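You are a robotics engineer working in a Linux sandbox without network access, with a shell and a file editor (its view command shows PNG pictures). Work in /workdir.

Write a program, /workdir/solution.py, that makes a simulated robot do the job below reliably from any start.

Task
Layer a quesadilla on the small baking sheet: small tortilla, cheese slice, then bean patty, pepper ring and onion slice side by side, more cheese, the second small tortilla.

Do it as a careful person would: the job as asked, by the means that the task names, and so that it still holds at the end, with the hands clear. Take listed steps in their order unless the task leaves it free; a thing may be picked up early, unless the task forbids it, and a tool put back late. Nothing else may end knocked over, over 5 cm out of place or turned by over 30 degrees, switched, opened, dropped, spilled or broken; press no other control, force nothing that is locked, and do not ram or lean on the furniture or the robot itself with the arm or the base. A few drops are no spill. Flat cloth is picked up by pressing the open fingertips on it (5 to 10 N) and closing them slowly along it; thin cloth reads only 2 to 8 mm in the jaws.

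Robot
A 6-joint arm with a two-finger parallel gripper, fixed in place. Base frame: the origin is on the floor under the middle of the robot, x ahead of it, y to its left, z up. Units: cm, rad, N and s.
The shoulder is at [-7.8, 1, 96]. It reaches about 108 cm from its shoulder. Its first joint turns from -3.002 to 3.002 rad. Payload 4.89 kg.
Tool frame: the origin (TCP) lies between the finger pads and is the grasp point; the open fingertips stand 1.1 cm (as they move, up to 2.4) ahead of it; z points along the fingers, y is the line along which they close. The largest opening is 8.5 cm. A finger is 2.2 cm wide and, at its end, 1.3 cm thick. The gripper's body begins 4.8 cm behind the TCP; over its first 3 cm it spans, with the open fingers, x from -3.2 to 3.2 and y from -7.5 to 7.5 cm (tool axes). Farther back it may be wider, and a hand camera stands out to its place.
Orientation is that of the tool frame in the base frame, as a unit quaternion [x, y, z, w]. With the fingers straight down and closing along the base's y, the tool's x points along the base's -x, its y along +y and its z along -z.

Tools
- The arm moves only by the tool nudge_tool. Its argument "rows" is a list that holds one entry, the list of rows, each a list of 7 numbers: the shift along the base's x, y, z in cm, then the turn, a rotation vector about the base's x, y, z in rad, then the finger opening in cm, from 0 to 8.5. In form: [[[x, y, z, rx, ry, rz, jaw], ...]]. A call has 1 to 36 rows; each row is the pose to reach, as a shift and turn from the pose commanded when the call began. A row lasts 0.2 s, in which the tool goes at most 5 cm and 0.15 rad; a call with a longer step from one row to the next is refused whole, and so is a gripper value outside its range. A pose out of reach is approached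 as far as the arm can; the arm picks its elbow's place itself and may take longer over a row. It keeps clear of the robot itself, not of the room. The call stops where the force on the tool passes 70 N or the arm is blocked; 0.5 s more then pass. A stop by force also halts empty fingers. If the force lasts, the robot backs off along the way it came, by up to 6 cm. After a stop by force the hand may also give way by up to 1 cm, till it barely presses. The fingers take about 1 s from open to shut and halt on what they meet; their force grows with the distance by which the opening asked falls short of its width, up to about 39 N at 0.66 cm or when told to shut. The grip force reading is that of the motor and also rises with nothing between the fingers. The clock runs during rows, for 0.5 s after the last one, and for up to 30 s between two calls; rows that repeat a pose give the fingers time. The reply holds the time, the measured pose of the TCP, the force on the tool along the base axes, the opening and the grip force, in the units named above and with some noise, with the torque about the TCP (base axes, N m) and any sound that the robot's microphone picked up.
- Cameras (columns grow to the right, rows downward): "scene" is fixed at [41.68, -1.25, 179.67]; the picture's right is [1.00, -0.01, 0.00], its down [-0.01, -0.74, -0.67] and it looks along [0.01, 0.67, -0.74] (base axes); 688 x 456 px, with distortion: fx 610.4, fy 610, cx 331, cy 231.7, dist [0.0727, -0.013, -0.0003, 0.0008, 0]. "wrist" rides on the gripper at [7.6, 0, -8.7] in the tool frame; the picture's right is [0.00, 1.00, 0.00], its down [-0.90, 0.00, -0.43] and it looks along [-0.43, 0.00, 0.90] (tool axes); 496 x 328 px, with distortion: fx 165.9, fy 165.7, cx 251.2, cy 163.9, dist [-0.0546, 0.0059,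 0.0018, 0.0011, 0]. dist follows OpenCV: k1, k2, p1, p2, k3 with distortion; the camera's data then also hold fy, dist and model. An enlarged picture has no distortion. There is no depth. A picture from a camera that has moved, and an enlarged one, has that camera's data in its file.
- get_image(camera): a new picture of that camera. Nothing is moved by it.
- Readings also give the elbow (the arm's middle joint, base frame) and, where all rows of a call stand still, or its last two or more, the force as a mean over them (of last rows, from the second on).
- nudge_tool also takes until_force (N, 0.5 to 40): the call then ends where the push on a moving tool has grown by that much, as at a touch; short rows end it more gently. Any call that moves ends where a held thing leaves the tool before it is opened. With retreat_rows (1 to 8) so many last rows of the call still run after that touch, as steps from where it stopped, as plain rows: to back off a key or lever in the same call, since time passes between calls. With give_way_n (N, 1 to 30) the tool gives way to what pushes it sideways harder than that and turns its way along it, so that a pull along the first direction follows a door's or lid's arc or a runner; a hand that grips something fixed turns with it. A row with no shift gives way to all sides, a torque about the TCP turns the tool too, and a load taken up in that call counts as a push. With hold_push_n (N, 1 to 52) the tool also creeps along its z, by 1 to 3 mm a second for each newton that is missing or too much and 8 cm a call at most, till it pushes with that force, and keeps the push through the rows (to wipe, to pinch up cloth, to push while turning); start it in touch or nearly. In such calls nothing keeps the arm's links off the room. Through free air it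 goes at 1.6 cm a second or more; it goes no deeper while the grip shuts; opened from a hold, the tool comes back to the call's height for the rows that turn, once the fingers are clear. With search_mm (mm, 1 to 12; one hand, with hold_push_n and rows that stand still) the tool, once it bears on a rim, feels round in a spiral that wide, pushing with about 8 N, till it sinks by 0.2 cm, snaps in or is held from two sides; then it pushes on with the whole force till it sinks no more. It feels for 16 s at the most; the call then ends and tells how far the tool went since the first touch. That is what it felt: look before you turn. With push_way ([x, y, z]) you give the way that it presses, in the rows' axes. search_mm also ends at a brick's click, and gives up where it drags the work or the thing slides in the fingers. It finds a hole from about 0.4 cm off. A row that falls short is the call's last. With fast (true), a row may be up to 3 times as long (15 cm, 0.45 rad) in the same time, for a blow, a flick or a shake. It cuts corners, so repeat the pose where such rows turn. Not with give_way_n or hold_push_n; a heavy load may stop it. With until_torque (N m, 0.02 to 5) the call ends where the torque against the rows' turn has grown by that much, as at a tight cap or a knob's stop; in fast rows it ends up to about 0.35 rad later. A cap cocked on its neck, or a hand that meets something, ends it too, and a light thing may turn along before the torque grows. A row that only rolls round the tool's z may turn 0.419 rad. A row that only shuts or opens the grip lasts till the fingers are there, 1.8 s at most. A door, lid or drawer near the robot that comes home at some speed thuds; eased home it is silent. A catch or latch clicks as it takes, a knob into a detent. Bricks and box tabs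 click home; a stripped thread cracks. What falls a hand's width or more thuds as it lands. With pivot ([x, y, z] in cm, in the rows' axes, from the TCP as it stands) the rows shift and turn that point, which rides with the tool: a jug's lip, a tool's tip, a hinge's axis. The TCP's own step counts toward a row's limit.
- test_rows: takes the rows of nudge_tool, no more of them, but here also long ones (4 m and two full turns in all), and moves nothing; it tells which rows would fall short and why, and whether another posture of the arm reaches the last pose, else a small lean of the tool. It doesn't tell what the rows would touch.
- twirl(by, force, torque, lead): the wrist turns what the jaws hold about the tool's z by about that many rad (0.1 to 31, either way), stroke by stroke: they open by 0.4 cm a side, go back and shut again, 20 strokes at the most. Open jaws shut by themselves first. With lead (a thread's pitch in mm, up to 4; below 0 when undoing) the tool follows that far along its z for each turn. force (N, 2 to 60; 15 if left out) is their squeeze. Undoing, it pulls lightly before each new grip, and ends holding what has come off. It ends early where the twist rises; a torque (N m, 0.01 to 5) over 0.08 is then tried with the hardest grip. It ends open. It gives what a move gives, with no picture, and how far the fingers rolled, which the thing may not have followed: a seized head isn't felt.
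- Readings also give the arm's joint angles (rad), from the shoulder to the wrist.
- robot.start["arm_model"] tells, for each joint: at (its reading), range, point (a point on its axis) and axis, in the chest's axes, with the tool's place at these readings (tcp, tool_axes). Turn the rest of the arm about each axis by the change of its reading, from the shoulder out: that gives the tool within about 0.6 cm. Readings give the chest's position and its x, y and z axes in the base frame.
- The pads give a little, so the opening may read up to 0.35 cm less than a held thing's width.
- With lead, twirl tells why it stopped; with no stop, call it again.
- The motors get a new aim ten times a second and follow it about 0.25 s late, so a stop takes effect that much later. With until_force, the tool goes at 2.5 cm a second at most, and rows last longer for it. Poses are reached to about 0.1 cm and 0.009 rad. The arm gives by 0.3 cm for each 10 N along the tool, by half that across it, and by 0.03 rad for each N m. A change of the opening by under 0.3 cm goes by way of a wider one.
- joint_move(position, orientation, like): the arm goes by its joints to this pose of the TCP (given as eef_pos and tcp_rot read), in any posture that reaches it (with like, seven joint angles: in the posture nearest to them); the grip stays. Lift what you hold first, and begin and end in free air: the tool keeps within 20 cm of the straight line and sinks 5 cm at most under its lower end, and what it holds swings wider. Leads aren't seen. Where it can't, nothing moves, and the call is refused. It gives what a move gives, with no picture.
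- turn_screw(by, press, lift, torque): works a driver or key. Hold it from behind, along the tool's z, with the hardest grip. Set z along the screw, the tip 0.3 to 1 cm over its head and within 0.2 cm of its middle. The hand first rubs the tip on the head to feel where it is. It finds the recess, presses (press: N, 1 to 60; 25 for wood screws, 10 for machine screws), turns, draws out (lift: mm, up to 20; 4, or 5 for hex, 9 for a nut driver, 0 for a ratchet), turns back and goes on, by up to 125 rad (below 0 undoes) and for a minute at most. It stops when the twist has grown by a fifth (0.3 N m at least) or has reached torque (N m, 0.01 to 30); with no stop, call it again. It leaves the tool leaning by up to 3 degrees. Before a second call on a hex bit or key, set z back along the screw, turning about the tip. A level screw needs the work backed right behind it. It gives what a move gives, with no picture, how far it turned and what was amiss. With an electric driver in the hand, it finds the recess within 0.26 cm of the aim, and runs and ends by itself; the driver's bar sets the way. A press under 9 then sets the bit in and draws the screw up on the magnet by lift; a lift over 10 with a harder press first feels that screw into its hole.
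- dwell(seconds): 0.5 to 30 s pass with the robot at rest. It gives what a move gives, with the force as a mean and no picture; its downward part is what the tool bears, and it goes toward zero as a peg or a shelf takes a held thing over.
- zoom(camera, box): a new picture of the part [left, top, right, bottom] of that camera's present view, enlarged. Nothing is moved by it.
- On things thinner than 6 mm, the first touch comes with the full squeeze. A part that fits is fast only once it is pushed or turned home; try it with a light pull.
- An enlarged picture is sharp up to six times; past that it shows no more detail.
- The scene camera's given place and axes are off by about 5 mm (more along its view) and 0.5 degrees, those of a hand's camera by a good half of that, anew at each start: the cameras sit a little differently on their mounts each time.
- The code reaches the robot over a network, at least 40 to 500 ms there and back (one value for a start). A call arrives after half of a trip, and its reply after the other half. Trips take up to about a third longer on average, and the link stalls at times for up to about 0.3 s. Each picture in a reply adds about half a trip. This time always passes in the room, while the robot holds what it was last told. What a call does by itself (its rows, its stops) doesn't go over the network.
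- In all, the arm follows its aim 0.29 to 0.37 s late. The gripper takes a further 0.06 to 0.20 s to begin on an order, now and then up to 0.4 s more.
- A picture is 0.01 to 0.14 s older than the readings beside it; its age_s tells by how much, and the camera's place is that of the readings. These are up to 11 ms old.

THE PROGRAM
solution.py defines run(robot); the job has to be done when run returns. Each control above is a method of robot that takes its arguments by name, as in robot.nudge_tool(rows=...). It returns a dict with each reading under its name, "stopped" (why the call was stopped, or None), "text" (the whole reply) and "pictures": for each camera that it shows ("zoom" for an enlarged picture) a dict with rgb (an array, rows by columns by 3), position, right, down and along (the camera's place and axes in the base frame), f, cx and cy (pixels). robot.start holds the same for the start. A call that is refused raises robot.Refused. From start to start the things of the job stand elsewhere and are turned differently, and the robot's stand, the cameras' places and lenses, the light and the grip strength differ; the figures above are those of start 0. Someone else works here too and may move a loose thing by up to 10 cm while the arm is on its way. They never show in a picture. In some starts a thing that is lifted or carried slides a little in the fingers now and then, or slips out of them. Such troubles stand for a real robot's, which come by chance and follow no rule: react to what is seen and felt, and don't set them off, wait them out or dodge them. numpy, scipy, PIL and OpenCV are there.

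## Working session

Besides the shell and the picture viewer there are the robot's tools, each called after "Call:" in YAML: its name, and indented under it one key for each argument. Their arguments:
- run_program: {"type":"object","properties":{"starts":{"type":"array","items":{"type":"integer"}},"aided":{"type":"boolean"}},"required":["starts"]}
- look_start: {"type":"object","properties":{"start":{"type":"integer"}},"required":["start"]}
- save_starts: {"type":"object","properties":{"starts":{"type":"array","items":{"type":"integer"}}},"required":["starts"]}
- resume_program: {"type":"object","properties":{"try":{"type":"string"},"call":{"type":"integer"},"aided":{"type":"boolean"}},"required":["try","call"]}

Start 0 reads:
time: 0.0
eef_pos: [-4.06, 46.81, 124.96]
tcp_rot: [-0.001, 1.0, 0.0, 0.0]
contact_force: [0.3, -1.0, 0.3]
wrist_torque: [-0.02, -0.01, 0.01]
finger_gap: 8.54
finger_force: 0.0
joint angles: [1.499, -0.042, 0.0, 1.335, 1.295, 1.571, 1.499]
elbow: [5.34, -1.49, 138.42]
chest position: [0.02, 0.01, 96.01]
chest axes: [[1.0, 0.0004, 0.0], [-0.0004, 1.0, 0.0], [0.0, 0.0, 1.0]]
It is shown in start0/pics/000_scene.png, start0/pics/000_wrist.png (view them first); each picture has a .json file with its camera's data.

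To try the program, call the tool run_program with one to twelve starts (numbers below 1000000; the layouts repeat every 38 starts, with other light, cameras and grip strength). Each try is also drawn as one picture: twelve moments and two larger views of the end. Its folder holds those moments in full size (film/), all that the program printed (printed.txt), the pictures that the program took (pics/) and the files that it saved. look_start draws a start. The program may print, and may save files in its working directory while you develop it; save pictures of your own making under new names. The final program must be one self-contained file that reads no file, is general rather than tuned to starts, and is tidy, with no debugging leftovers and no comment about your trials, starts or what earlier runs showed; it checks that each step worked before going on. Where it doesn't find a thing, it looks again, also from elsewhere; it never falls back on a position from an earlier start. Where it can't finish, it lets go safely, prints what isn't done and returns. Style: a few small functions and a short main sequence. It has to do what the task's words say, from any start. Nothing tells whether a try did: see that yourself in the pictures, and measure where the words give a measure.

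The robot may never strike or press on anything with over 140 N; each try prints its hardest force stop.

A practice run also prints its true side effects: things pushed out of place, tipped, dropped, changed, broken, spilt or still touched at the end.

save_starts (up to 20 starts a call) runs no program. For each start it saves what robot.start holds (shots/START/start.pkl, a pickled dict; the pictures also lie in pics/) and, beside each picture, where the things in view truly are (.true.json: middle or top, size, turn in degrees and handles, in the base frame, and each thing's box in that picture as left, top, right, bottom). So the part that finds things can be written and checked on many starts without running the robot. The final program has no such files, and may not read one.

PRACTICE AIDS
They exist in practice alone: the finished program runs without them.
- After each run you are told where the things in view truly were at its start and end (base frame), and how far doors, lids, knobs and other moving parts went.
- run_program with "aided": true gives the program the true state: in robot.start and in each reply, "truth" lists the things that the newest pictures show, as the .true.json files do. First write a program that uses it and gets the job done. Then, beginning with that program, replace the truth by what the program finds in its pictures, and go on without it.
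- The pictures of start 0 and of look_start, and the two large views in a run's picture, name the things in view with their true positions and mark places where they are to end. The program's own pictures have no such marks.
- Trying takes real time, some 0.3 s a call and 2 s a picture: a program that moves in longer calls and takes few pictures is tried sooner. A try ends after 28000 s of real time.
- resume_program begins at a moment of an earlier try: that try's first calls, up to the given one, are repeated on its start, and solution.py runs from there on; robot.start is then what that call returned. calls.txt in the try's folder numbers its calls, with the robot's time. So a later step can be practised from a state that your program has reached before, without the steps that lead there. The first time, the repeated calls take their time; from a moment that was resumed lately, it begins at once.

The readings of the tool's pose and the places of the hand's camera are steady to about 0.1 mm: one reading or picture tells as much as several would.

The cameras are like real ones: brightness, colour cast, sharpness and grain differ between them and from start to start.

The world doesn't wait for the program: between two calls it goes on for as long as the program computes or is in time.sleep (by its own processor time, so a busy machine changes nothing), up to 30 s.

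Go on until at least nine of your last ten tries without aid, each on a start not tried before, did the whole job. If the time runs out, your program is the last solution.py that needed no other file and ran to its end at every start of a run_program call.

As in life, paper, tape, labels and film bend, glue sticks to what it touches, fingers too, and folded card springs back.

```bash
cd /workdir; ls -laR . | head -50; cat start0/pics/*.json; nproc; free -g; python3 -V; pip list 2>/dev/null
```

```text
.:
total 16
drwxr-xr-x  4 agent agent 4096 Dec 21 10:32 .
drwxr-xr-x 22 root  root  4096 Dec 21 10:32 ..
drwxr-xr-x  2 agent agent 4096 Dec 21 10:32 pics
drwxr-xr-x  3 agent agent 4096 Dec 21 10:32 start0

./pics:
total 8
drwxr-xr-x 2 agent agent 4096 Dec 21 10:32 .
drwxr-xr-x 4 agent agent 4096 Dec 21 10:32 ..

./start0:
total 12
drwxr-xr-x 3 agent agent 4096 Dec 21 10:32 .
drwxr-xr-x 4 agent agent 4096 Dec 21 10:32 ..
drwxr-xr-x 2 agent agent 4096 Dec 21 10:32 pics

./start0/pics:
total 656
drwxr-xr-x 2 agent agent   4096 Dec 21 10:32 .
drwxr-xr-x 3 agent agent   4096 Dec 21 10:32 ..
-rw-r--r-- 1 agent agent    274 Jan  1  1970 000_scene.json
-rw-r--r-- 1 agent agent 432454 Jan  1  1970 000_scene.png
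-rw-r--r-- 1 agent agent    272 Jan  1  1970 000_wrist.json
-rw-r--r-- 1 agent agent 218111 Jan  1  1970 000_wrist.png
{"position": [41.68, -1.25, 179.67], "right": [0.9999, -0.0111, 0.0], "down": [-0.0083, -0.7439, -0.6682], "along": [0.0074, 0.6682, -0.7439], "f": 610.4, "cx": 331.0, "cy": 231.7, "fy": 610.0, "dist": [0.0727, -0.013, -0.0003, 0.0008, 0], "model": "radial", "age_s": 0.056}{"position": [-11.74, 46.84, 133.62], "right": [0.0002, 1.0, 0.0014], "down": [0.9029, -0.0009, 0.4297], "along": [0.4297, 0.0012, -0.9029], "f": 165.9, "cx": 251.2, "cy": 163.9, "fy": 165.7, "dist": [-0.0546, 0.0059, 0.0018, 0.0011, 0], "model": "radial", "age_s": 0.031}2
               total        used        free      shared  buff/cache   available
Mem:               3           0           3           0           0           3
Swap:              0           0           0
Python 3.13.15
```

View /workdir/start0/pics/000_scene.png

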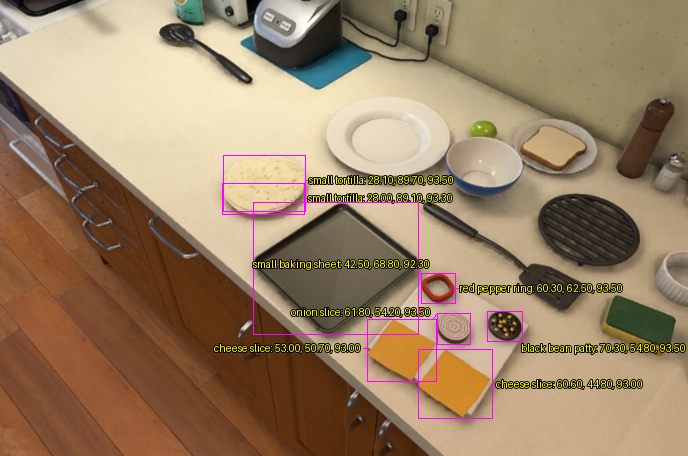

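View /workdir/start0/pics/000_wrist.png

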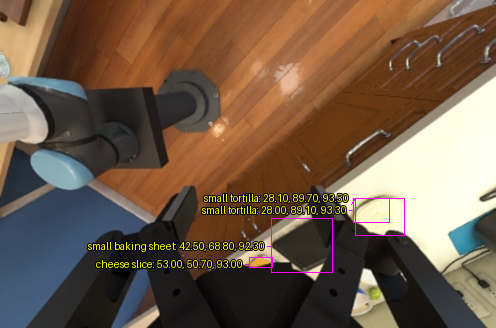

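Call:
save_starts:
  starts: [0,1,2,3,4,5,6,7,8,9,10,11,12,13,14,15,16,17,18,19]

```text
shots/0: start.pkl, pics/000_scene.true.json, pics/000_wrist.true.json
shots/1: start.pkl, pics/000_scene.true.json, pics/000_wrist.true.json
shots/2: start.pkl, pics/000_scene.true.json, pics/000_wrist.true.json
shots/3: start.pkl, pics/000_scene.true.json, pics/000_wrist.true.json
shots/4: start.pkl, pics/000_scene.true.json, pics/000_wrist.true.json
shots/5: start.pkl, pics/000_scene.true.json, pics/000_wrist.true.json
shots/6: start.pkl, pics/000_scene.true.json, pics/000_wrist.true.json
shots/7: start.pkl, pics/000_scene.true.json, pics/000_wrist.true.json
shots/8: start.pkl, pics/000_scene.true.json, pics/000_wrist.true.json
shots/9: start.pkl, pics/000_scene.true.json, pics/000_wrist.true.json
shots/10: start.pkl, pics/000_scene.true.json, pics/000_wrist.true.json
shots/11: start.pkl, pics/000_scene.true.json, pics/000_wrist.true.json
shots/12: start.pkl, pics/000_scene.true.json, pics/000_wrist.true.json
shots/13: start.pkl, pics/000_scene.true.json, pics/000_wrist.true.json
shots/14: start.pkl, pics/000_scene.true.json, pics/000_wrist.true.json
shots/15: start.pkl, pics/000_scene.true.json, pics/000_wrist.true.json
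shots/16: start.pkl, pics/000_scene.true.json, pics/000_wrist.true.json
shots/17: start.pkl, pics/000_scene.true.json, pics/000_wrist.true.json
shots/18: start.pkl, pics/000_scene.true.json, pics/000_wrist.true.json
shots/19: start.pkl, pics/000_scene.true.json, pics/000_wrist.true.json
```

```bash
cd /workdir; ls -R shots | head -30; cat shots/0/pics/*scene*.true.json; python3 -c "
import pickle
s=pickle.load(open('shots/0/start.pkl','rb'))
for k,v in s.items():
    if k=='pictures':
        for c,p in v.items(): print(c,{a:(b if a!='rgb' else b.shape) for a,b in p.items()})
    else: print(k,v)
"; python3 -c "
import cv2,scipy,numpy,PIL;print(cv2.__version__,scipy.__version__,numpy.__version__,PIL.__version__)
import matplotlib"
```

```text
shots:
0
1
10
11
12
13
14
15
16
17
18
19
2
3
4
5
6
7
8
9

shots/0:
pics
start.pkl

shots/0/pics:
000_scene.json
000_scene.png
000_scene.true.json
{"time_s": 0.0, "things": [{"name": "small tortilla", "centre": [28.0, 89.1, 93.3], "corners": [[29.3, 97.3, 93.2], [20.4, 92.0, 93.2], [25.0, 81.2, 93.0], [36.2, 87.2, 93.1]], "top_z": 93.4, "box": [222, 183, 304, 214]}, {"name": "small tortilla", "centre": [28.1, 89.7, 93.5], "corners": [[29.9, 97.5, 93.4], [20.2, 92.1, 93.3], [26.4, 81.4, 93.4], [36.3, 88.6, 93.4]], "top_z": 93.6, "box": [223, 155, 305, 211]}, {"name": "cheese slice", "centre": [53.0, 50.7, 93.0], "corners": [[58.7, 51.7, 93.0], [52.0, 56.3, 93.0], [47.4, 49.7, 93.0], [54.0, 45.1, 93.0]], "top_z": 93.0, "box": [367, 319, 436, 381]}, {"name": "cheese slice", "centre": [60.6, 44.8, 93.0], "corners": [[66.3, 45.3, 93.0], [60.1, 50.6, 93.0], [54.9, 44.3, 93.0], [61.1, 39.2, 93.0]], "top_z": 93.0, "box": [418, 349, 492, 418]}, {"name": "red pepper ring", "centre": [60.3, 62.5, 93.5], "size": [5.6, 5.4, 1.2], "yaw": -18.0,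 "tilt": 0, "foot_top_z": [92.9, 94.1], "box": [421, 273, 455, 303]}, {"name": "onion slice", "centre": [61.8, 54.2, 93.5], "size": [5.2, 5.2, 1.2], "yaw": -38.0, "tilt": 0, "foot_top_z": [92.9, 94.1], "box": [437, 313, 470, 344]}, {"name": "black bean patty", "centre": [70.3, 54.8, 93.5], "size": [5.4, 5.4, 1.2], "yaw": -38.0, "tilt": 0, "foot_top_z": [92.9, 94.0], "box": [487, 311, 522, 341]}, {"name": "small baking sheet", "centre": [42.5, 68.8, 92.3], "size": [21.0, 23.0, 1.6], "yaw": -48.0, "tilt": 0, "foot_top_z": [91.5, 93.1], "box": [253, 202, 418, 334]}]}stopped None
text time: 0.0
eef_pos: [-4.06, 46.81, 124.96]
tcp_rot: [-0.001, 1.0, 0.0, 0.0]
contact_force: [0.3, -1.0, 0.3]
wrist_torque: [-0.02, -0.01, 0.01]
finger_gap: 8.54
finger_force: 0.0
joint angles: [1.499, -0.042, 0.0, 1.335, 1.295, 1.571, 1.499]
elbow: [5.34, -1.49, 138.42]
chest position: [0.02, 0.01, 96.01]
chest axes: [[1.0, 0.0004, 0.0], [-0.0004, 1.0, 0.0], [0.0, 0.0, 1.0]]
time 0.0
eef_pos [-4.06, 46.81, 124.96]
tcp_rot [-0.001, 1.0, 0.0, 0.0]
contact_force [0.3, -1.0, 0.3]
wrist_torque [-0.02, -0.01, 0.01]
finger_gap 8.54
finger_force 0.0
joint angles [1.499, -0.042, 0.0, 1.335, 1.295, 1.571, 1.499]
elbow [5.34, -1.49, 138.42]
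chest position [0.02, 0.01, 96.01]
chest axes [[1.0, 0.0004, 0.0], [-0.0004, 1.0, 0.0], [0.0, 0.0, 1.0]]
scene {'position': array([ 41.68,  -1.25, 179.67]), 'right': array([ 0.9999, -0.0111,  0.    ]), 'down': array([-0.0083, -0.7439, -0.6682]), 'along': array([ 0.0074,  0.6682, -0.7439]), 'f': 610.4, 'cx': 331.0, 'cy': 231.7, 'fy': 610.0, 'dist': array([ 0.0727, -0.013 , -0.0003,  0.0008,  0.    ]), 'model': 'radial', 'age_s': 0.056, 'rgb': (456, 688, 3)}
wrist {'position': array([-11.74,  46.84, 133.62]), 'right': array([2.0e-04, 1.0e+00, 1.4e-03]), 'down': array([ 9.029e-01, -9.000e-04,  4.297e-01]), 'along': array([ 0.4297,  0.0012, -0.9029]), 'f': 165.9, 'cx': 251.2, 'cy': 163.9, 'fy': 165.7, 'dist': array([-0.0546,  0.0059,  0.0018,  0.0011,  0.    ]), 'model': 'radial', 'age_s': 0.031, 'rgb': (328, 496, 3)}
arm_model {'at': [1.49906, -0.04102, 0.0, 1.33588, 1.29503, 1.57115, 1.49837], 'range': [[-2.96706, 2.96706], [-1.65806, 1.95477], [0.0, 0.0], [0.03491, 2.86234], [-1.15192, 4.76475], [-2.96706, 2.96706], [-3.05433, 3.05433]], 'point': [[6.0, 0.0, 0.0], [-7.76, 0.99, 0.0], [-7.76, 0.99, 0.0], [5.18, -1.69, 42.46], [7.88, 35.93, 53.15], [-4.79, 36.84, 53.15], [-4.07, 46.82, 43.15]], 'axis': [[0.0, 0.0, 1.0], [-0.9974, 0.0717, 0.0], [0.0, 0.0, 0.0], [-0.9974, 0.0717, 0.0], [0.9974, -0.0717, 0.0], [-0.0717, -0.9974, -0.0004], [0.0004, 0.0003, -1.0]], 'slides': [False, False, False, False, False, False, False], 'tcp': [-4.06, 46.82, 28.95], 'tool_axes': [[-1.0, -0.0006, -0.0004], [-0.0006, 1.0, 0.0003], [0.0004, 0.0003, -1.0]]}
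4.12.0 1.16.1 2.3.5 12.3.0Traceback (most recent call last):
  File "<string>", line 3, in <module>
    import matplotlib
ModuleNotFoundError: No module named 'matplotlib'
```

Call:
save_starts:
  starts: [20,21,22,23,24,25,26,27,28,29,30,31,32,33,34,35,36,37]

```text
shots/20: start.pkl, pics/000_scene.true.json, pics/000_wrist.true.json
shots/21: start.pkl, pics/000_scene.true.json, pics/000_wrist.true.json
shots/22: start.pkl, pics/000_scene.true.json, pics/000_wrist.true.json
shots/23: start.pkl, pics/000_scene.true.json, pics/000_wrist.true.json
shots/24: start.pkl, pics/000_scene.true.json, pics/000_wrist.true.json
shots/25: start.pkl, pics/000_scene.true.json, pics/000_wrist.true.json
shots/26: start.pkl, pics/000_scene.true.json, pics/000_wrist.true.json
shots/27: start.pkl, pics/000_scene.true.json, pics/000_wrist.true.json
shots/28: start.pkl, pics/000_scene.true.json, pics/000_wrist.true.json
shots/29: start.pkl, pics/000_scene.true.json, pics/000_wrist.true.json
shots/30: start.pkl, pics/000_scene.true.json, pics/000_wrist.true.json
shots/31: start.pkl, pics/000_scene.true.json, pics/000_wrist.true.json
shots/32: start.pkl, pics/000_scene.true.json, pics/000_wrist.true.json
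shots/33: start.pkl, pics/000_scene.true.json, pics/000_wrist.true.json
shots/34: start.pkl, pics/000_scene.true.json, pics/000_wrist.true.json
shots/35: start.pkl, pics/000_scene.true.json, pics/000_wrist.true.json
shots/36: start.pkl, pics/000_scene.true.json, pics/000_wrist.true.json
shots/37: start.pkl, pics/000_scene.true.json, pics/000_wrist.true.json
```

```bash
cd /workdir; cat > montage.py <<'E'
import pickle,sys,numpy as np,cv2
def mont(ids,out):
    ims=[]
    for i in ids:
        s=pickle.load(open(f'shots/{i}/start.pkl','rb'))
        im=s['scene']['rgb'][:,:,::-1].copy()
        cv2.putText(im,str(i),(5,25),0,0.9,(0,0,255),2)
        ims.append(im)
    H=max(i.shape[0] for i in ims);W=max(i.shape[1] for i in ims)
    ims=[cv2.copyMakeBorder(i,0,H-i.shape[0],0,W-i.shape[1],0) for i in ims]
    while len(ims)%3: ims.append(ims[0]*0)
    cv2.imwrite(out,np.vstack([np.hstack(ims[k:k+3]) for k in range(0,len(ims),3)]))
for k in range(0,38,9): mont(range(k,min(k+9,38)),f'/tmp/m{k}.png')
E
python3 montage.py
python3 -c "
import pickle,json,numpy as np
for i in range(38):
    s=pickle.load(open(f'shots/{i}/start.pkl','rb'))
    t=json.load(open(f'shots/{i}/pics/000_scene.true.json'))['things']
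    print(i,s['eef_pos'],s['tcp_rot'],s['chest position'],s['scene']['position'],s['scene']['f'],s['scene']['rgb'].shape,s['wrist']['f'],s['wrist']['rgb'].shape)
    print('    ',' | '.join(x['name'][-8:]+' '+','.join(str(c) for c in x['centre'])+(' '+str(x['size']) if 'size' in x else '') for x in t))
"
```

```text
Traceback (most recent call last):
  File "/workdir/montage.py", line 13, in <module>
    for k in range(0,38,9): mont(range(k,min(k+9,38)),f'/tmp/m{k}.png')
                            ~~~~^^^^^^^^^^^^^^^^^^^^^^^^^^^^^^^^^^^^^^^
  File "/workdir/montage.py", line 6, in mont
    im=s['scene']['rgb'][:,:,::-1].copy()
       ~^^^^^^^^^
KeyError: 'scene'
Traceback (most recent call last):
  File "<string>", line 6, in <module>
    print(i,s['eef_pos'],s['tcp_rot'],s['chest position'],s['scene']['position'],s['scene']['f'],s['scene']['rgb'].shape,s['wrist']['f'],s['wrist']['rgb'].shape)
                                                          ~^^^^^^^^^
KeyError: 'scene'
```

```bash
cd /workdir; sed -i "s/s\['scene'\]/s['pictures']['scene']/" montage.py; python3 montage.py
python3 -c "
import pickle,json,numpy as np
for i in range(38):
    s=pickle.load(open(f'shots/{i}/start.pkl','rb'));p=s['pictures']
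    t=json.load(open(f'shots/{i}/pics/000_scene.true.json'))['things']
    print(i,s['eef_pos'],s['tcp_rot'],s['chest position'],p['scene']['position'],p['scene']['f'],p['scene']['rgb'].shape,p['wrist']['f'],p['wrist']['rgb'].shape)
    print('    ',' | '.join(x['name'][-8:]+' '+','.join(str(c) for c in x['centre'])+(' '+str(x['size']) if 'size' in x else '') for x in t))
"
```

```text
0 [-4.06, 46.81, 124.96] [-0.001, 1.0, 0.0, 0.0] [0.02, 0.01, 96.01] [ 41.68  -1.25 179.67] 610.4 (456, 688, 3) 165.9 (328, 496, 3)
     tortilla 28.0,89.1,93.3 | tortilla 28.1,89.7,93.5 | se slice 53.0,50.7,93.0 | se slice 60.6,44.8,93.0 | per ring 60.3,62.5,93.5 [5.6, 5.4, 1.2] | on slice 61.8,54.2,93.5 [5.2, 5.2, 1.2] | an patty 70.3,54.8,93.5 [5.4, 5.4, 1.2] | ng sheet 42.5,68.8,92.3 [21.0, 23.0, 1.6]
1 [8.92, 46.56, 120.31] [0.0, 1.0, 0.0, 0.0] [-0.01, -0.02, 96.01] [ 67.25 -13.57 166.43] 558.5 (456, 688, 3) 165.9 (328, 496, 3)
     tortilla 28.7,74.8,93.3 | tortilla 29.2,75.2,93.5 | se slice 53.6,33.8,93.0 | se slice 61.2,27.9,93.0 | per ring 60.8,45.6,93.5 [5.6, 5.4, 1.2] | on slice 62.4,37.3,93.5 [5.2, 5.2, 1.2] | an patty 70.8,37.9,93.5 [5.4, 5.4, 1.2] | ng sheet 38.2,55.4,92.3 [21.0, 23.0, 1.6]
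2 [43.12, 19.76, 124.93] [0.0, 1.0, 0.0, 0.0] [-0.02, 0.0, 96.0] [ 85.39  78.03 171.56] 589.5 (456, 688, 3) 165.9 (328, 496, 3)
     tortilla 29.3,66.7,93.3 | tortilla 29.8,67.0,93.5 | se slice 55.8,37.5,93.0 | se slice 59.6,28.7,93.0 | per ring 67.8,44.4,93.5 [5.6, 5.4, 1.2] | on slice 65.2,36.4,93.5 [5.2, 5.2, 1.2] | an patty 72.8,32.8,93.5 [5.4, 5.4, 1.2] | ng sheet 46.8,53.6,92.3 [21.0, 23.0, 1.6] | ng board 64.1,35.9,92.2 [19.0, 20.0, 1.4]
3 [36.95, 27.7, 119.71] [0.0, 1.0, 0.0, 0.0] [-0.0, 0.0, 96.01] [131.39  20.62 168.9 ] 610.4 (456, 688, 3) 165.9 (328, 496, 3)
     tortilla 24.6,77.8,93.3 | tortilla 24.9,78.4,93.5 | se slice 45.7,35.8,93.0 | se slice 53.1,29.8,93.0 | per ring 53.2,47.5,93.5 [5.6, 5.4, 1.2] | on slice 54.6,39.2,93.5 [5.2, 5.2, 1.2] | an patty 63.0,39.5,93.5 [5.4, 5.4, 1.2] | ng sheet 36.1,58.2,92.3 [21.0, 23.0, 1.6] | ng board 53.8,38.2,92.2 [19.0, 20.0, 1.4]
4 [-0.2, 47.0, 114.98] [0.0, 1.0, 0.0, 0.0] [-0.01, 0.02, 96.01] [  3.67 106.2  162.51] 538.4 (456, 688, 3) 165.9 (328, 496, 3)
     tortilla 23.3,76.4,93.3 | tortilla 23.6,76.9,93.5 | se slice 48.7,41.8,93.0 | se slice 56.4,36.1,93.0 | per ring 55.6,53.8,93.5 [5.6, 5.4, 1.2] | on slice 57.4,45.6,93.5 [5.2, 5.2, 1.2] | an patty 65.8,46.3,93.5 [5.4, 5.4, 1.2] | ng sheet 39.8,62.8,92.3 [21.0, 23.0, 1.6]
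5 [23.14, 41.41, 121.04] [0.0, 1.0, 0.0, 0.0] [0.02, -0.01, 96.0] [110.62  58.7  169.73] 451.9 (456, 688, 3) 165.9 (328, 496, 3)
     tortilla 40.2,73.0,93.3 | tortilla 40.7,73.4,93.5 | se slice 68.1,31.6,93.0 | se slice 76.6,27.2,93.0 | per ring 73.0,44.5,93.5 [5.6, 5.4, 1.2] | on slice 76.1,36.7,93.5 [5.2, 5.2, 1.2] | an patty 84.2,38.8,93.5 [5.4, 5.4, 1.2] | ng sheet 54.2,55.1,92.3 [21.0, 23.0, 1.6]
6 [33.45, 33.61, 123.71] [0.0, 1.0, 0.0, 0.0] [-0.0, 0.01, 96.0] [ 92.16  -1.86 157.63] 547.3 (456, 688, 3) 165.9 (328, 496, 3)
     tortilla 35.0,72.8,93.3 | tortilla 35.3,73.3,93.5 | se slice 59.6,41.9,93.0 | se slice 66.5,35.1,93.0 | per ring 68.3,52.7,93.5 [5.6, 5.4, 1.2] | on slice 68.8,44.3,93.5 [5.2, 5.2, 1.2] | an patty 77.2,43.9,93.5 [5.4, 5.4, 1.2] | ng sheet 49.4,56.1,92.3 [21.0, 23.0, 1.6]
7 [35.75, 31.14, 124.32] [0.0, 1.0, 0.0, 0.0] [-0.01, -0.01, 96.0] [ 95.14  63.16 165.02] 498.6 (456, 688, 3) 165.9 (328, 496, 3)
     tortilla 23.3,76.1,93.3 | tortilla 23.8,76.4,93.5 | se slice 48.2,40.8,93.0 | se slice 54.2,33.3,93.0 | per ring 58.0,50.6,93.5 [5.6, 5.4, 1.2] | on slice 57.6,42.2,93.5 [5.2, 5.2, 1.2] | an patty 65.9,40.8,93.5 [5.4, 5.4, 1.2] | ng sheet 37.4,59.7,92.3 [21.0, 23.0, 1.6] | ng board 56.6,41.4,92.2 [19.0, 20.0, 1.4]
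8 [50.08, 25.14, 118.2] [0.0, 1.0, 0.0, 0.0] [-0.02, -0.04, 96.0] [102.85  34.33 166.94] 445.4 (456, 688, 3) 165.9 (328, 496, 3)
     tortilla 32.8,86.1,93.3 | tortilla 33.3,86.5,93.5 | se slice 58.5,51.7,93.0 | se slice 62.0,42.8,93.0 | per ring 70.8,58.1,93.5 [5.6, 5.4, 1.2] | on slice 67.9,50.2,93.5 [5.2, 5.2, 1.2] | an patty 75.4,46.4,93.5 [5.4, 5.4, 1.2] | ng sheet 48.6,68.2,92.3 [21.0, 23.0, 1.6] | ng board 66.8,49.8,92.2 [19.0, 20.0, 1.4]
9 [17.66, 46.63, 124.05] [0.0, 1.0, 0.0, 0.0] [0.01, -0.0, 96.0] [ 60.8  -18.15 164.22] 598.4 (456, 688, 3) 165.9 (328, 496, 3)
     tortilla 20.3,70.3,93.3 | tortilla 20.9,70.4,93.5 | se slice 51.8,35.4,93.0 | se slice 57.8,27.9,93.0 | per ring 61.7,45.2,93.5 [5.6, 5.4, 1.2] | on slice 61.2,36.7,93.5 [5.2, 5.2, 1.2] | an patty 69.5,35.3,93.5 [5.4, 5.4, 1.2] | ng sheet 40.7,51.8,92.3 [21.0, 23.0, 1.6]
10 [11.33, 42.78, 120.61] [0.0, 1.0, 0.0, 0.0] [-0.0, 0.0, 96.01] [101.33  24.73 174.08] 401.2 (456, 688, 3) 165.9 (328, 496, 3)
     tortilla 35.2,69.3,93.3 | tortilla 35.4,69.9,93.5 | se slice 62.1,29.9,93.0 | se slice 68.2,22.4,93.0 | per ring 71.9,39.7,93.5 [5.6, 5.4, 1.2] | on slice 71.5,31.3,93.5 [5.2, 5.2, 1.2] | an patty 79.8,29.9,93.5 [5.4, 5.4, 1.2] | ng sheet 52.6,50.4,92.3 [21.0, 23.0, 1.6]
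11 [28.99, 37.55, 125.17] [-0.001, 1.0, 0.0, 0.001] [-0.01, -0.0, 96.01] [ 86.14  74.09 173.73] 559.5 (456, 688, 3) 165.9 (328, 496, 3)
     tortilla 30.6,72.0,93.3 | tortilla 30.8,72.5,93.5 | se slice 56.0,35.5,93.0 | se slice 62.9,28.8,93.0 | per ring 64.6,46.5,93.5 [5.6, 5.4, 1.2] | on slice 65.2,38.1,93.5 [5.2, 5.2, 1.2] | an patty 73.6,37.7,93.5 [5.4, 5.4, 1.2] | ng sheet 48.1,53.9,92.3 [21.0, 23.0, 1.6]
12 [43.45, 19.03, 116.57] [0.0, 1.0, 0.0, 0.0] [-0.0, -0.01, 96.0] [ -7.41  70.14 166.15] 524.8 (456, 688, 3) 165.9 (328, 496, 3)
     tortilla 34.0,67.1,93.3 | tortilla 34.3,67.6,93.5 | se slice 61.1,32.0,93.0 | se slice 68.2,25.6,93.0 | per ring 69.2,43.2,93.5 [5.6, 5.4, 1.2] | on slice 70.1,34.9,93.5 [5.2, 5.2, 1.2] | an patty 78.6,34.8,93.5 [5.4, 5.4, 1.2] | ng sheet 52.4,50.8,92.3 [21.0, 23.0, 1.6] | ng board 69.3,34.0,92.2 [19.0, 20.0, 1.4]
13 [40.46, 36.86, 116.15] [0.0, 1.0, 0.0, 0.0] [-0.0, -0.01, 96.0] [104.68  61.49 160.08] 507.2 (456, 688, 3) 165.9 (328, 496, 3)
     tortilla 24.0,69.6,93.3 | tortilla 24.5,69.8,93.5 | se slice 53.1,41.6,93.0 | se slice 58.5,33.6,93.0 | per ring 63.7,50.6,93.5 [5.6, 5.4, 1.2] | on slice 62.6,42.2,93.5 [5.2, 5.2, 1.2] | an patty 70.8,40.1,93.5 [5.4, 5.4, 1.2] | ng sheet 42.7,56.3,92.3 [21.0, 23.0, 1.6] | ng board 61.6,41.5,92.2 [19.0, 20.0, 1.4] | turner 72.3,58.1,92.5 [32.7, 7.7, 1.9]
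14 [16.91, 42.82, 124.69] [0.0, 1.0, 0.0, 0.0] [0.01, -0.0, 95.99] [  2.16  91.11 173.42] 480.2 (456, 688, 3) 165.9 (328, 496, 3)
     tortilla 16.2,75.6,93.3 | tortilla 16.6,76.1,93.5 | se slice 45.1,43.2,93.0 | se slice 51.4,36.0,93.0 | per ring 54.5,53.5,93.5 [5.6, 5.4, 1.2] | on slice 54.4,45.0,93.5 [5.2, 5.2, 1.2] | an patty 62.8,44.0,93.5 [5.4, 5.4, 1.2] | ng sheet 36.3,65.1,92.3 [21.0, 23.0, 1.6]
15 [45.85, 12.08, 123.46] [-0.001, 1.0, 0.0, 0.001] [0.01, 0.01, 96.01] [  3.52  71.89 176.69] 474.1 (456, 688, 3) 165.9 (328, 496, 3)
     tortilla 36.0,79.2,93.3 | tortilla 36.6,79.3,93.5 | se slice 60.7,40.9,93.0 | se slice 63.6,31.8,93.0 | per ring 73.4,46.5,93.5 [5.6, 5.4, 1.2] | on slice 70.0,38.8,93.5 [5.2, 5.2, 1.2] | an patty 77.3,34.5,93.5 [5.4, 5.4, 1.2] | ng sheet 50.6,58.0,92.3 [21.0, 23.0, 1.6]
16 [37.75, 41.44, 118.51] [0.0, 1.0, 0.0, 0.0] [0.01, 0.02, 96.01] [134.55  38.77 187.07] 610.4 (456, 688, 3) 165.9 (328, 496, 3)
     tortilla 32.4,75.9,93.3 | tortilla 32.6,76.4,93.5 | se slice 58.1,44.7,93.0 | se slice 62.3,36.1,93.0 | per ring 69.9,52.0,93.5 [5.6, 5.4, 1.2] | on slice 67.6,43.9,93.5 [5.2, 5.2, 1.2] | an patty 75.4,40.6,93.5 [5.4, 5.4, 1.2] | ng sheet 49.2,62.5,92.3 [21.0, 23.0, 1.6] | ng board 66.5,43.4,92.2 [19.0, 20.0, 1.4]
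17 [53.14, 17.79, 115.99] [0.0, 1.0, 0.0, 0.0] [-0.01, -0.02, 95.99] [-21.68  73.93 207.15] 610.4 (456, 688, 3) 165.9 (328, 496, 3)
     tortilla 28.7,79.5,93.3 | tortilla 28.9,80.1,93.5 | se slice 57.8,44.4,93.0 | se slice 62.5,36.0,93.0 | per ring 69.2,52.4,93.5 [5.6, 5.4, 1.2] | on slice 67.3,44.2,93.5 [5.2, 5.2, 1.2] | an patty 75.3,41.4,93.5 [5.4, 5.4, 1.2] | ng sheet 46.4,61.2,92.3 [21.0, 23.0, 1.6] | ng board 66.3,43.6,92.2 [19.0, 20.0, 1.4]
18 [54.13, 0.17, 116.66] [-0.001, 1.0, 0.0, 0.0] [-0.01, -0.01, 96.0] [101.98  16.14 176.28] 490.3 (456, 688, 3) 165.9 (328, 496, 3)
     tortilla 34.4,81.4,93.3 | tortilla 34.8,81.8,93.5 | se slice 60.4,48.3,93.0 | se slice 65.2,40.0,93.0 | per ring 71.6,56.5,93.5 [5.6, 5.4, 1.2] | on slice 69.9,48.2,93.5 [5.2, 5.2, 1.2] | an patty 77.9,45.5,93.5 [5.4, 5.4, 1.2] | ng sheet 48.2,63.1,92.3 [21.0, 23.0, 1.6]
19 [1.32, 56.04, 115.62] [0.0, 1.0, 0.0, 0.0] [-0.02, -0.0, 96.0] [ 95.23  72.47 174.82] 480.5 (456, 688, 3) 165.9 (328, 496, 3)
     tortilla 32.3,77.7,93.3 | tortilla 32.7,78.1,93.5 | se slice 59.1,42.3,93.0 | se slice 65.7,35.3,93.0 | per ring 68.3,52.8,93.5 [5.6, 5.4, 1.2] | on slice 68.4,44.4,93.5 [5.2, 5.2, 1.2] | an patty 76.8,43.5,93.5 [5.4, 5.4, 1.2] | ng sheet 46.6,60.9,92.3 [21.0, 23.0, 1.6]
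20 [26.54, 39.3, 121.33] [0.0, 1.0, 0.001, 0.0] [-0.01, -0.0, 96.0] [-16.52 103.78 151.24] 536.2 (456, 688, 3) 165.9 (328, 496, 3)
     tortilla 22.9,81.0,93.3 | tortilla 23.5,81.1,93.5 | se slice 50.6,40.6,93.0 | se slice 58.5,35.2,93.0 | per ring 57.0,52.9,93.5 [5.6, 5.4, 1.2] | on slice 59.1,44.7,93.5 [5.2, 5.2, 1.2] | an patty 67.5,45.8,93.5 [5.4, 5.4, 1.2] | ng sheet 39.2,62.8,92.3 [21.0, 23.0, 1.6] | ng board 58.4,43.7,92.2 [19.0, 20.0, 1.4]
21 [40.18, 18.75, 119.03] [0.0, 1.0, 0.0, 0.001] [0.01, 0.0, 96.0] [ -9.12  69.11 175.13] 490.8 (456, 688, 3) 165.9 (328, 496, 3)
     tortilla 19.9,74.3,93.3 | tortilla 20.3,74.7,93.5 | se slice 48.2,44.3,93.0 | se slice 52.8,35.9,93.0 | per ring 59.7,52.2,93.5 [5.6, 5.4, 1.2] | on slice 57.7,44.0,93.5 [5.2, 5.2, 1.2] | an patty 65.6,41.0,93.5 [5.4, 5.4, 1.2] | ng sheet 38.9,61.6,92.3 [21.0, 23.0, 1.6] | ng board 56.7,43.4,92.2 [19.0, 20.0, 1.4]
22 [17.97, 53.08, 116.32] [0.0, 1.0, 0.0, 0.0] [0.01, -0.01, 95.99] [ 60.56  -3.17 175.08] 610.0 (456, 688, 3) 165.9 (328, 496, 3)
     tortilla 27.8,79.1,93.3 | tortilla 28.0,79.6,93.5 | se slice 59.9,43.5,93.0 | se slice 65.3,35.6,93.0 | per ring 70.5,52.5,93.5 [5.6, 5.4, 1.2] | on slice 69.4,44.1,93.5 [5.2, 5.2, 1.2] | an patty 77.6,42.1,93.5 [5.4, 5.4, 1.2] | ng sheet 46.6,60.5,92.3 [21.0, 23.0, 1.6]
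23 [55.87, 5.01, 115.67] [0.0, 1.0, 0.0, 0.001] [0.01, -0.01, 95.98] [ 96.93  65.62 176.89] 592.9 (456, 688, 3) 165.9 (328, 496, 3)
     tortilla 30.3,79.7,93.3 | tortilla 30.8,80.1,93.5 | se slice 53.1,40.9,93.0 | se slice 59.8,34.1,93.0 | per ring 61.9,51.7,93.5 [5.6, 5.4, 1.2] | on slice 62.3,43.3,93.5 [5.2, 5.2, 1.2] | an patty 70.7,42.7,93.5 [5.4, 5.4, 1.2] | ng sheet 44.9,60.7,92.3 [21.0, 23.0, 1.6] | ng board 61.5,42.4,92.2 [19.0, 20.0, 1.4]
24 [19.08, 49.53, 120.69] [0.0, 1.0, 0.0, 0.0] [0.0, -0.01, 96.0] [ 73.74 -30.68 150.81] 606.5 (456, 688, 3) 165.9 (328, 496, 3)
     tortilla 33.5,65.6,93.3 | tortilla 33.9,66.0,93.5 | se slice 55.3,26.2,93.0 | se slice 61.0,18.4,93.0 | per ring 65.6,35.6,93.5 [5.6, 5.4, 1.2] | on slice 64.8,27.2,93.5 [5.2, 5.2, 1.2] | an patty 73.0,25.4,93.5 [5.4, 5.4, 1.2] | ng sheet 46.1,44.9,92.3 [21.0, 23.0, 1.6] | nd board 33.7,65.8,92.4 [13.6, 13.6, 1.8]
25 [56.06, 0.2, 118.58] [0.0, 1.0, 0.0, 0.0] [0.01, 0.02, 96.0] [ -1.57  94.72 161.85] 454.3 (456, 688, 3) 165.9 (328, 496, 3)
     tortilla 30.8,77.5,93.3 | tortilla 31.1,78.0,93.5 | se slice 57.4,39.5,93.0 | se slice 64.7,33.2,93.0 | per ring 65.3,50.9,93.5 [5.6, 5.4, 1.2] | on slice 66.4,42.5,93.5 [5.2, 5.2, 1.2] | an patty 74.9,42.6,93.5 [5.4, 5.4, 1.2] | ng sheet 43.3,54.7,92.3 [21.0, 23.0, 1.6]
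26 [27.84, 38.37, 120.15] [0.0, 1.0, 0.0, 0.0] [0.01, 0.02, 96.0] [ 95.64  34.48 174.37] 429.8 (456, 688, 3) 165.9 (328, 496, 3)
     tortilla 27.9,75.1,93.3 | tortilla 28.4,75.5,93.5 | se slice 57.5,40.7,93.0 | se slice 64.2,33.9,93.0 | per ring 66.3,51.4,93.5 [5.6, 5.4, 1.2] | on slice 66.7,43.0,93.5 [5.2, 5.2, 1.2] | an patty 75.1,42.4,93.5 [5.4, 5.4, 1.2] | ng sheet 43.2,56.7,92.3 [21.0, 23.0, 1.6]
27 [46.33, 19.23, 118.38] [0.0, 1.0, 0.0, 0.0] [-0.01, 0.0, 96.0] [  8.19 115.44 156.43] 525.5 (456, 688, 3) 165.9 (328, 496, 3)
     tortilla 37.5,85.4,93.3 | tortilla 38.0,85.8,93.5 | se slice 59.6,45.4,93.0 | se slice 67.5,39.9,93.0 | per ring 66.2,57.6,93.5 [5.6, 5.4, 1.2] | on slice 68.2,49.4,93.5 [5.2, 5.2, 1.2] | an patty 76.5,50.4,93.5 [5.4, 5.4, 1.2] | ng sheet 49.7,67.8,92.3 [21.0, 23.0, 1.6] | ng board 67.5,48.4,92.2 [19.0, 20.0, 1.4]
28 [55.27, 9.23, 118.0] [-0.001, 1.0, 0.0, 0.0] [-0.01, -0.01, 96.01] [101.58  27.09 170.06] 518.5 (456, 688, 3) 165.9 (328, 496, 3)
     tortilla 27.3,79.9,93.3 | tortilla 27.7,80.3,93.5 | se slice 49.3,45.9,93.0 | se slice 54.9,38.1,93.0 | per ring 59.6,55.2,93.5 [5.6, 5.4, 1.2] | on slice 58.7,46.8,93.5 [5.2, 5.2, 1.2] | an patty 67.0,45.0,93.5 [5.4, 5.4, 1.2] | ng sheet 42.1,63.7,92.3 [21.0, 23.0, 1.6]
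29 [46.18, 10.81, 122.56] [-0.001, 1.0, 0.0, 0.001] [-0.0, 0.01, 95.98] [ 86.7   -1.35 168.82] 498.6 (456, 688, 3) 165.9 (328, 496, 3)
     tortilla 30.8,67.1,93.3 | tortilla 31.2,67.4,93.5 | se slice 60.5,36.6,93.0 | se slice 67.0,29.7,93.0 | per ring 69.5,47.2,93.5 [5.6, 5.4, 1.2] | on slice 69.7,38.8,93.5 [5.2, 5.2, 1.2] | an patty 78.1,38.0,93.5 [5.4, 5.4, 1.2] | ng sheet 46.5,52.6,92.3 [21.0, 23.0, 1.6]
30 [16.87, 44.11, 115.07] [0.0, 1.0, 0.0, 0.0] [0.0, 0.0, 95.99] [ 64.72 -11.99 174.08] 610.4 (456, 688, 3) 165.9 (328, 496, 3)
     tortilla 40.5,69.2,93.3 | tortilla 41.1,69.4,93.5 | se slice 69.8,38.6,93.0 | se slice 77.1,32.3,93.0 | per ring 77.7,50.0,93.5 [5.6, 5.4, 1.2] | on slice 78.8,41.7,93.5 [5.2, 5.2, 1.2] | an patty 87.2,41.8,93.5 [5.4, 5.4, 1.2] | ng sheet 58.5,55.6,92.3 [21.0, 23.0, 1.6]
31 [20.1, 42.97, 120.81] [0.0, 1.0, 0.0, 0.0] [-0.0, 0.03, 96.01] [141.45  21.59 174.58] 610.4 (456, 688, 3) 165.9 (328, 496, 3)
     tortilla 27.9,65.6,93.3 | tortilla 28.4,65.9,93.5 | se slice 57.0,36.6,93.0 | se slice 61.8,28.3,93.0 | per ring 68.2,44.8,93.5 [5.6, 5.4, 1.2] | on slice 66.5,36.5,93.5 [5.2, 5.2, 1.2] | an patty 74.5,33.9,93.5 [5.4, 5.4, 1.2] | ng sheet 45.7,54.5,92.3 [21.0, 23.0, 1.6]
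32 [-4.12, 45.73, 123.26] [-0.001, 1.0, 0.0, 0.0] [-0.0, 0.0, 96.0] [ -8.13 100.83 166.01] 500.1 (456, 688, 3) 165.9 (328, 496, 3)
     tortilla 20.1,80.8,93.3 | tortilla 20.3,81.3,93.5 | se slice 49.1,45.6,93.0 | se slice 55.6,38.6,93.0 | per ring 58.3,56.1,93.5 [5.6, 5.4, 1.2] | on slice 58.4,47.6,93.5 [5.2, 5.2, 1.2] | an patty 66.8,46.8,93.5 [5.4, 5.4, 1.2] | ng sheet 40.7,68.6,92.3 [21.0, 23.0, 1.6]
33 [52.5, 3.64, 121.04] [-0.001, 1.0, 0.0, 0.0] [0.01, -0.01, 96.02] [-11.51  82.04 161.33] 515.4 (456, 688, 3) 165.9 (328, 496, 3)
     tortilla 30.2,72.9,93.3 | tortilla 30.3,73.5,93.5 | se slice 60.4,35.8,93.0 | se slice 67.8,29.7,93.0 | per ring 68.0,47.4,93.5 [5.6, 5.4, 1.2] | on slice 69.3,39.1,93.5 [5.2, 5.2, 1.2] | an patty 77.7,39.4,93.5 [5.4, 5.4, 1.2] | ng sheet 51.2,55.5,92.3 [21.0, 23.0, 1.6]
34 [55.75, -5.88, 120.75] [0.0, 1.0, 0.0, 0.0] [-0.01, -0.01, 95.99] [126.01   9.98 154.65] 527.8 (456, 688, 3) 165.9 (328, 496, 3)
     tortilla 38.2,70.2,93.3 | tortilla 38.7,70.5,93.5 | se slice 69.4,35.4,93.0 | se slice 78.0,31.1,93.0 | per ring 74.3,48.4,93.5 [5.6, 5.4, 1.2] | on slice 77.4,40.6,93.5 [5.2, 5.2, 1.2] | an patty 85.6,42.7,93.5 [5.4, 5.4, 1.2] | ng sheet 57.7,57.5,92.3 [21.0, 23.0, 1.6]
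35 [45.98, 11.6, 123.44] [-0.001, 1.0, 0.0, 0.001] [-0.02, -0.01, 95.99] [102.07  70.16 172.28] 510.0 (456, 688, 3) 165.9 (328, 496, 3)
     tortilla 38.2,75.5,93.3 | tortilla 38.7,75.8,93.5 | se slice 64.2,39.5,93.0 | se slice 69.8,31.7,93.0 | per ring 74.5,48.8,93.5 [5.6, 5.4, 1.2] | on slice 73.6,40.4,93.5 [5.2, 5.2, 1.2] | an patty 81.9,38.5,93.5 [5.4, 5.4, 1.2] | ng sheet 56.5,61.3,92.3 [21.0, 23.0, 1.6]
36 [20.05, 42.97, 123.46] [0.0, 1.0, 0.0, 0.0] [-0.01, -0.0, 95.99] [ 89.82  72.97 169.62] 559.3 (456, 688, 3) 165.9 (328, 496, 3)
     tortilla 21.9,66.7,93.3 | tortilla 22.4,67.0,93.5 | se slice 53.7,34.8,93.0 | se slice 59.5,27.3,93.0 | per ring 63.6,44.5,93.5 [5.6, 5.4, 1.2] | on slice 63.1,36.1,93.5 [5.2, 5.2, 1.2] | an patty 71.4,34.5,93.5 [5.4, 5.4, 1.2] | ng sheet 41.9,48.6,92.3 [21.0, 23.0, 1.6]
37 [48.98, 5.18, 122.14] [-0.001, 1.0, 0.0, 0.0] [-0.02, 0.02, 95.99] [103.91  -2.04 158.07] 499.4 (456, 688, 3) 165.9 (328, 496, 3)
     tortilla 39.9,75.2,93.3 | tortilla 40.4,75.4,93.5 | se slice 66.2,30.2,93.0 | se slice 75.1,26.6,93.0 | per ring 70.0,43.6,93.5 [5.6, 5.4, 1.2] | on slice 73.7,36.0,93.5 [5.2, 5.2, 1.2] | an patty 81.7,38.8,93.5 [5.4, 5.4, 1.2] | ng sheet 56.0,54.4,92.3 [21.0, 23.0, 1.6]
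```

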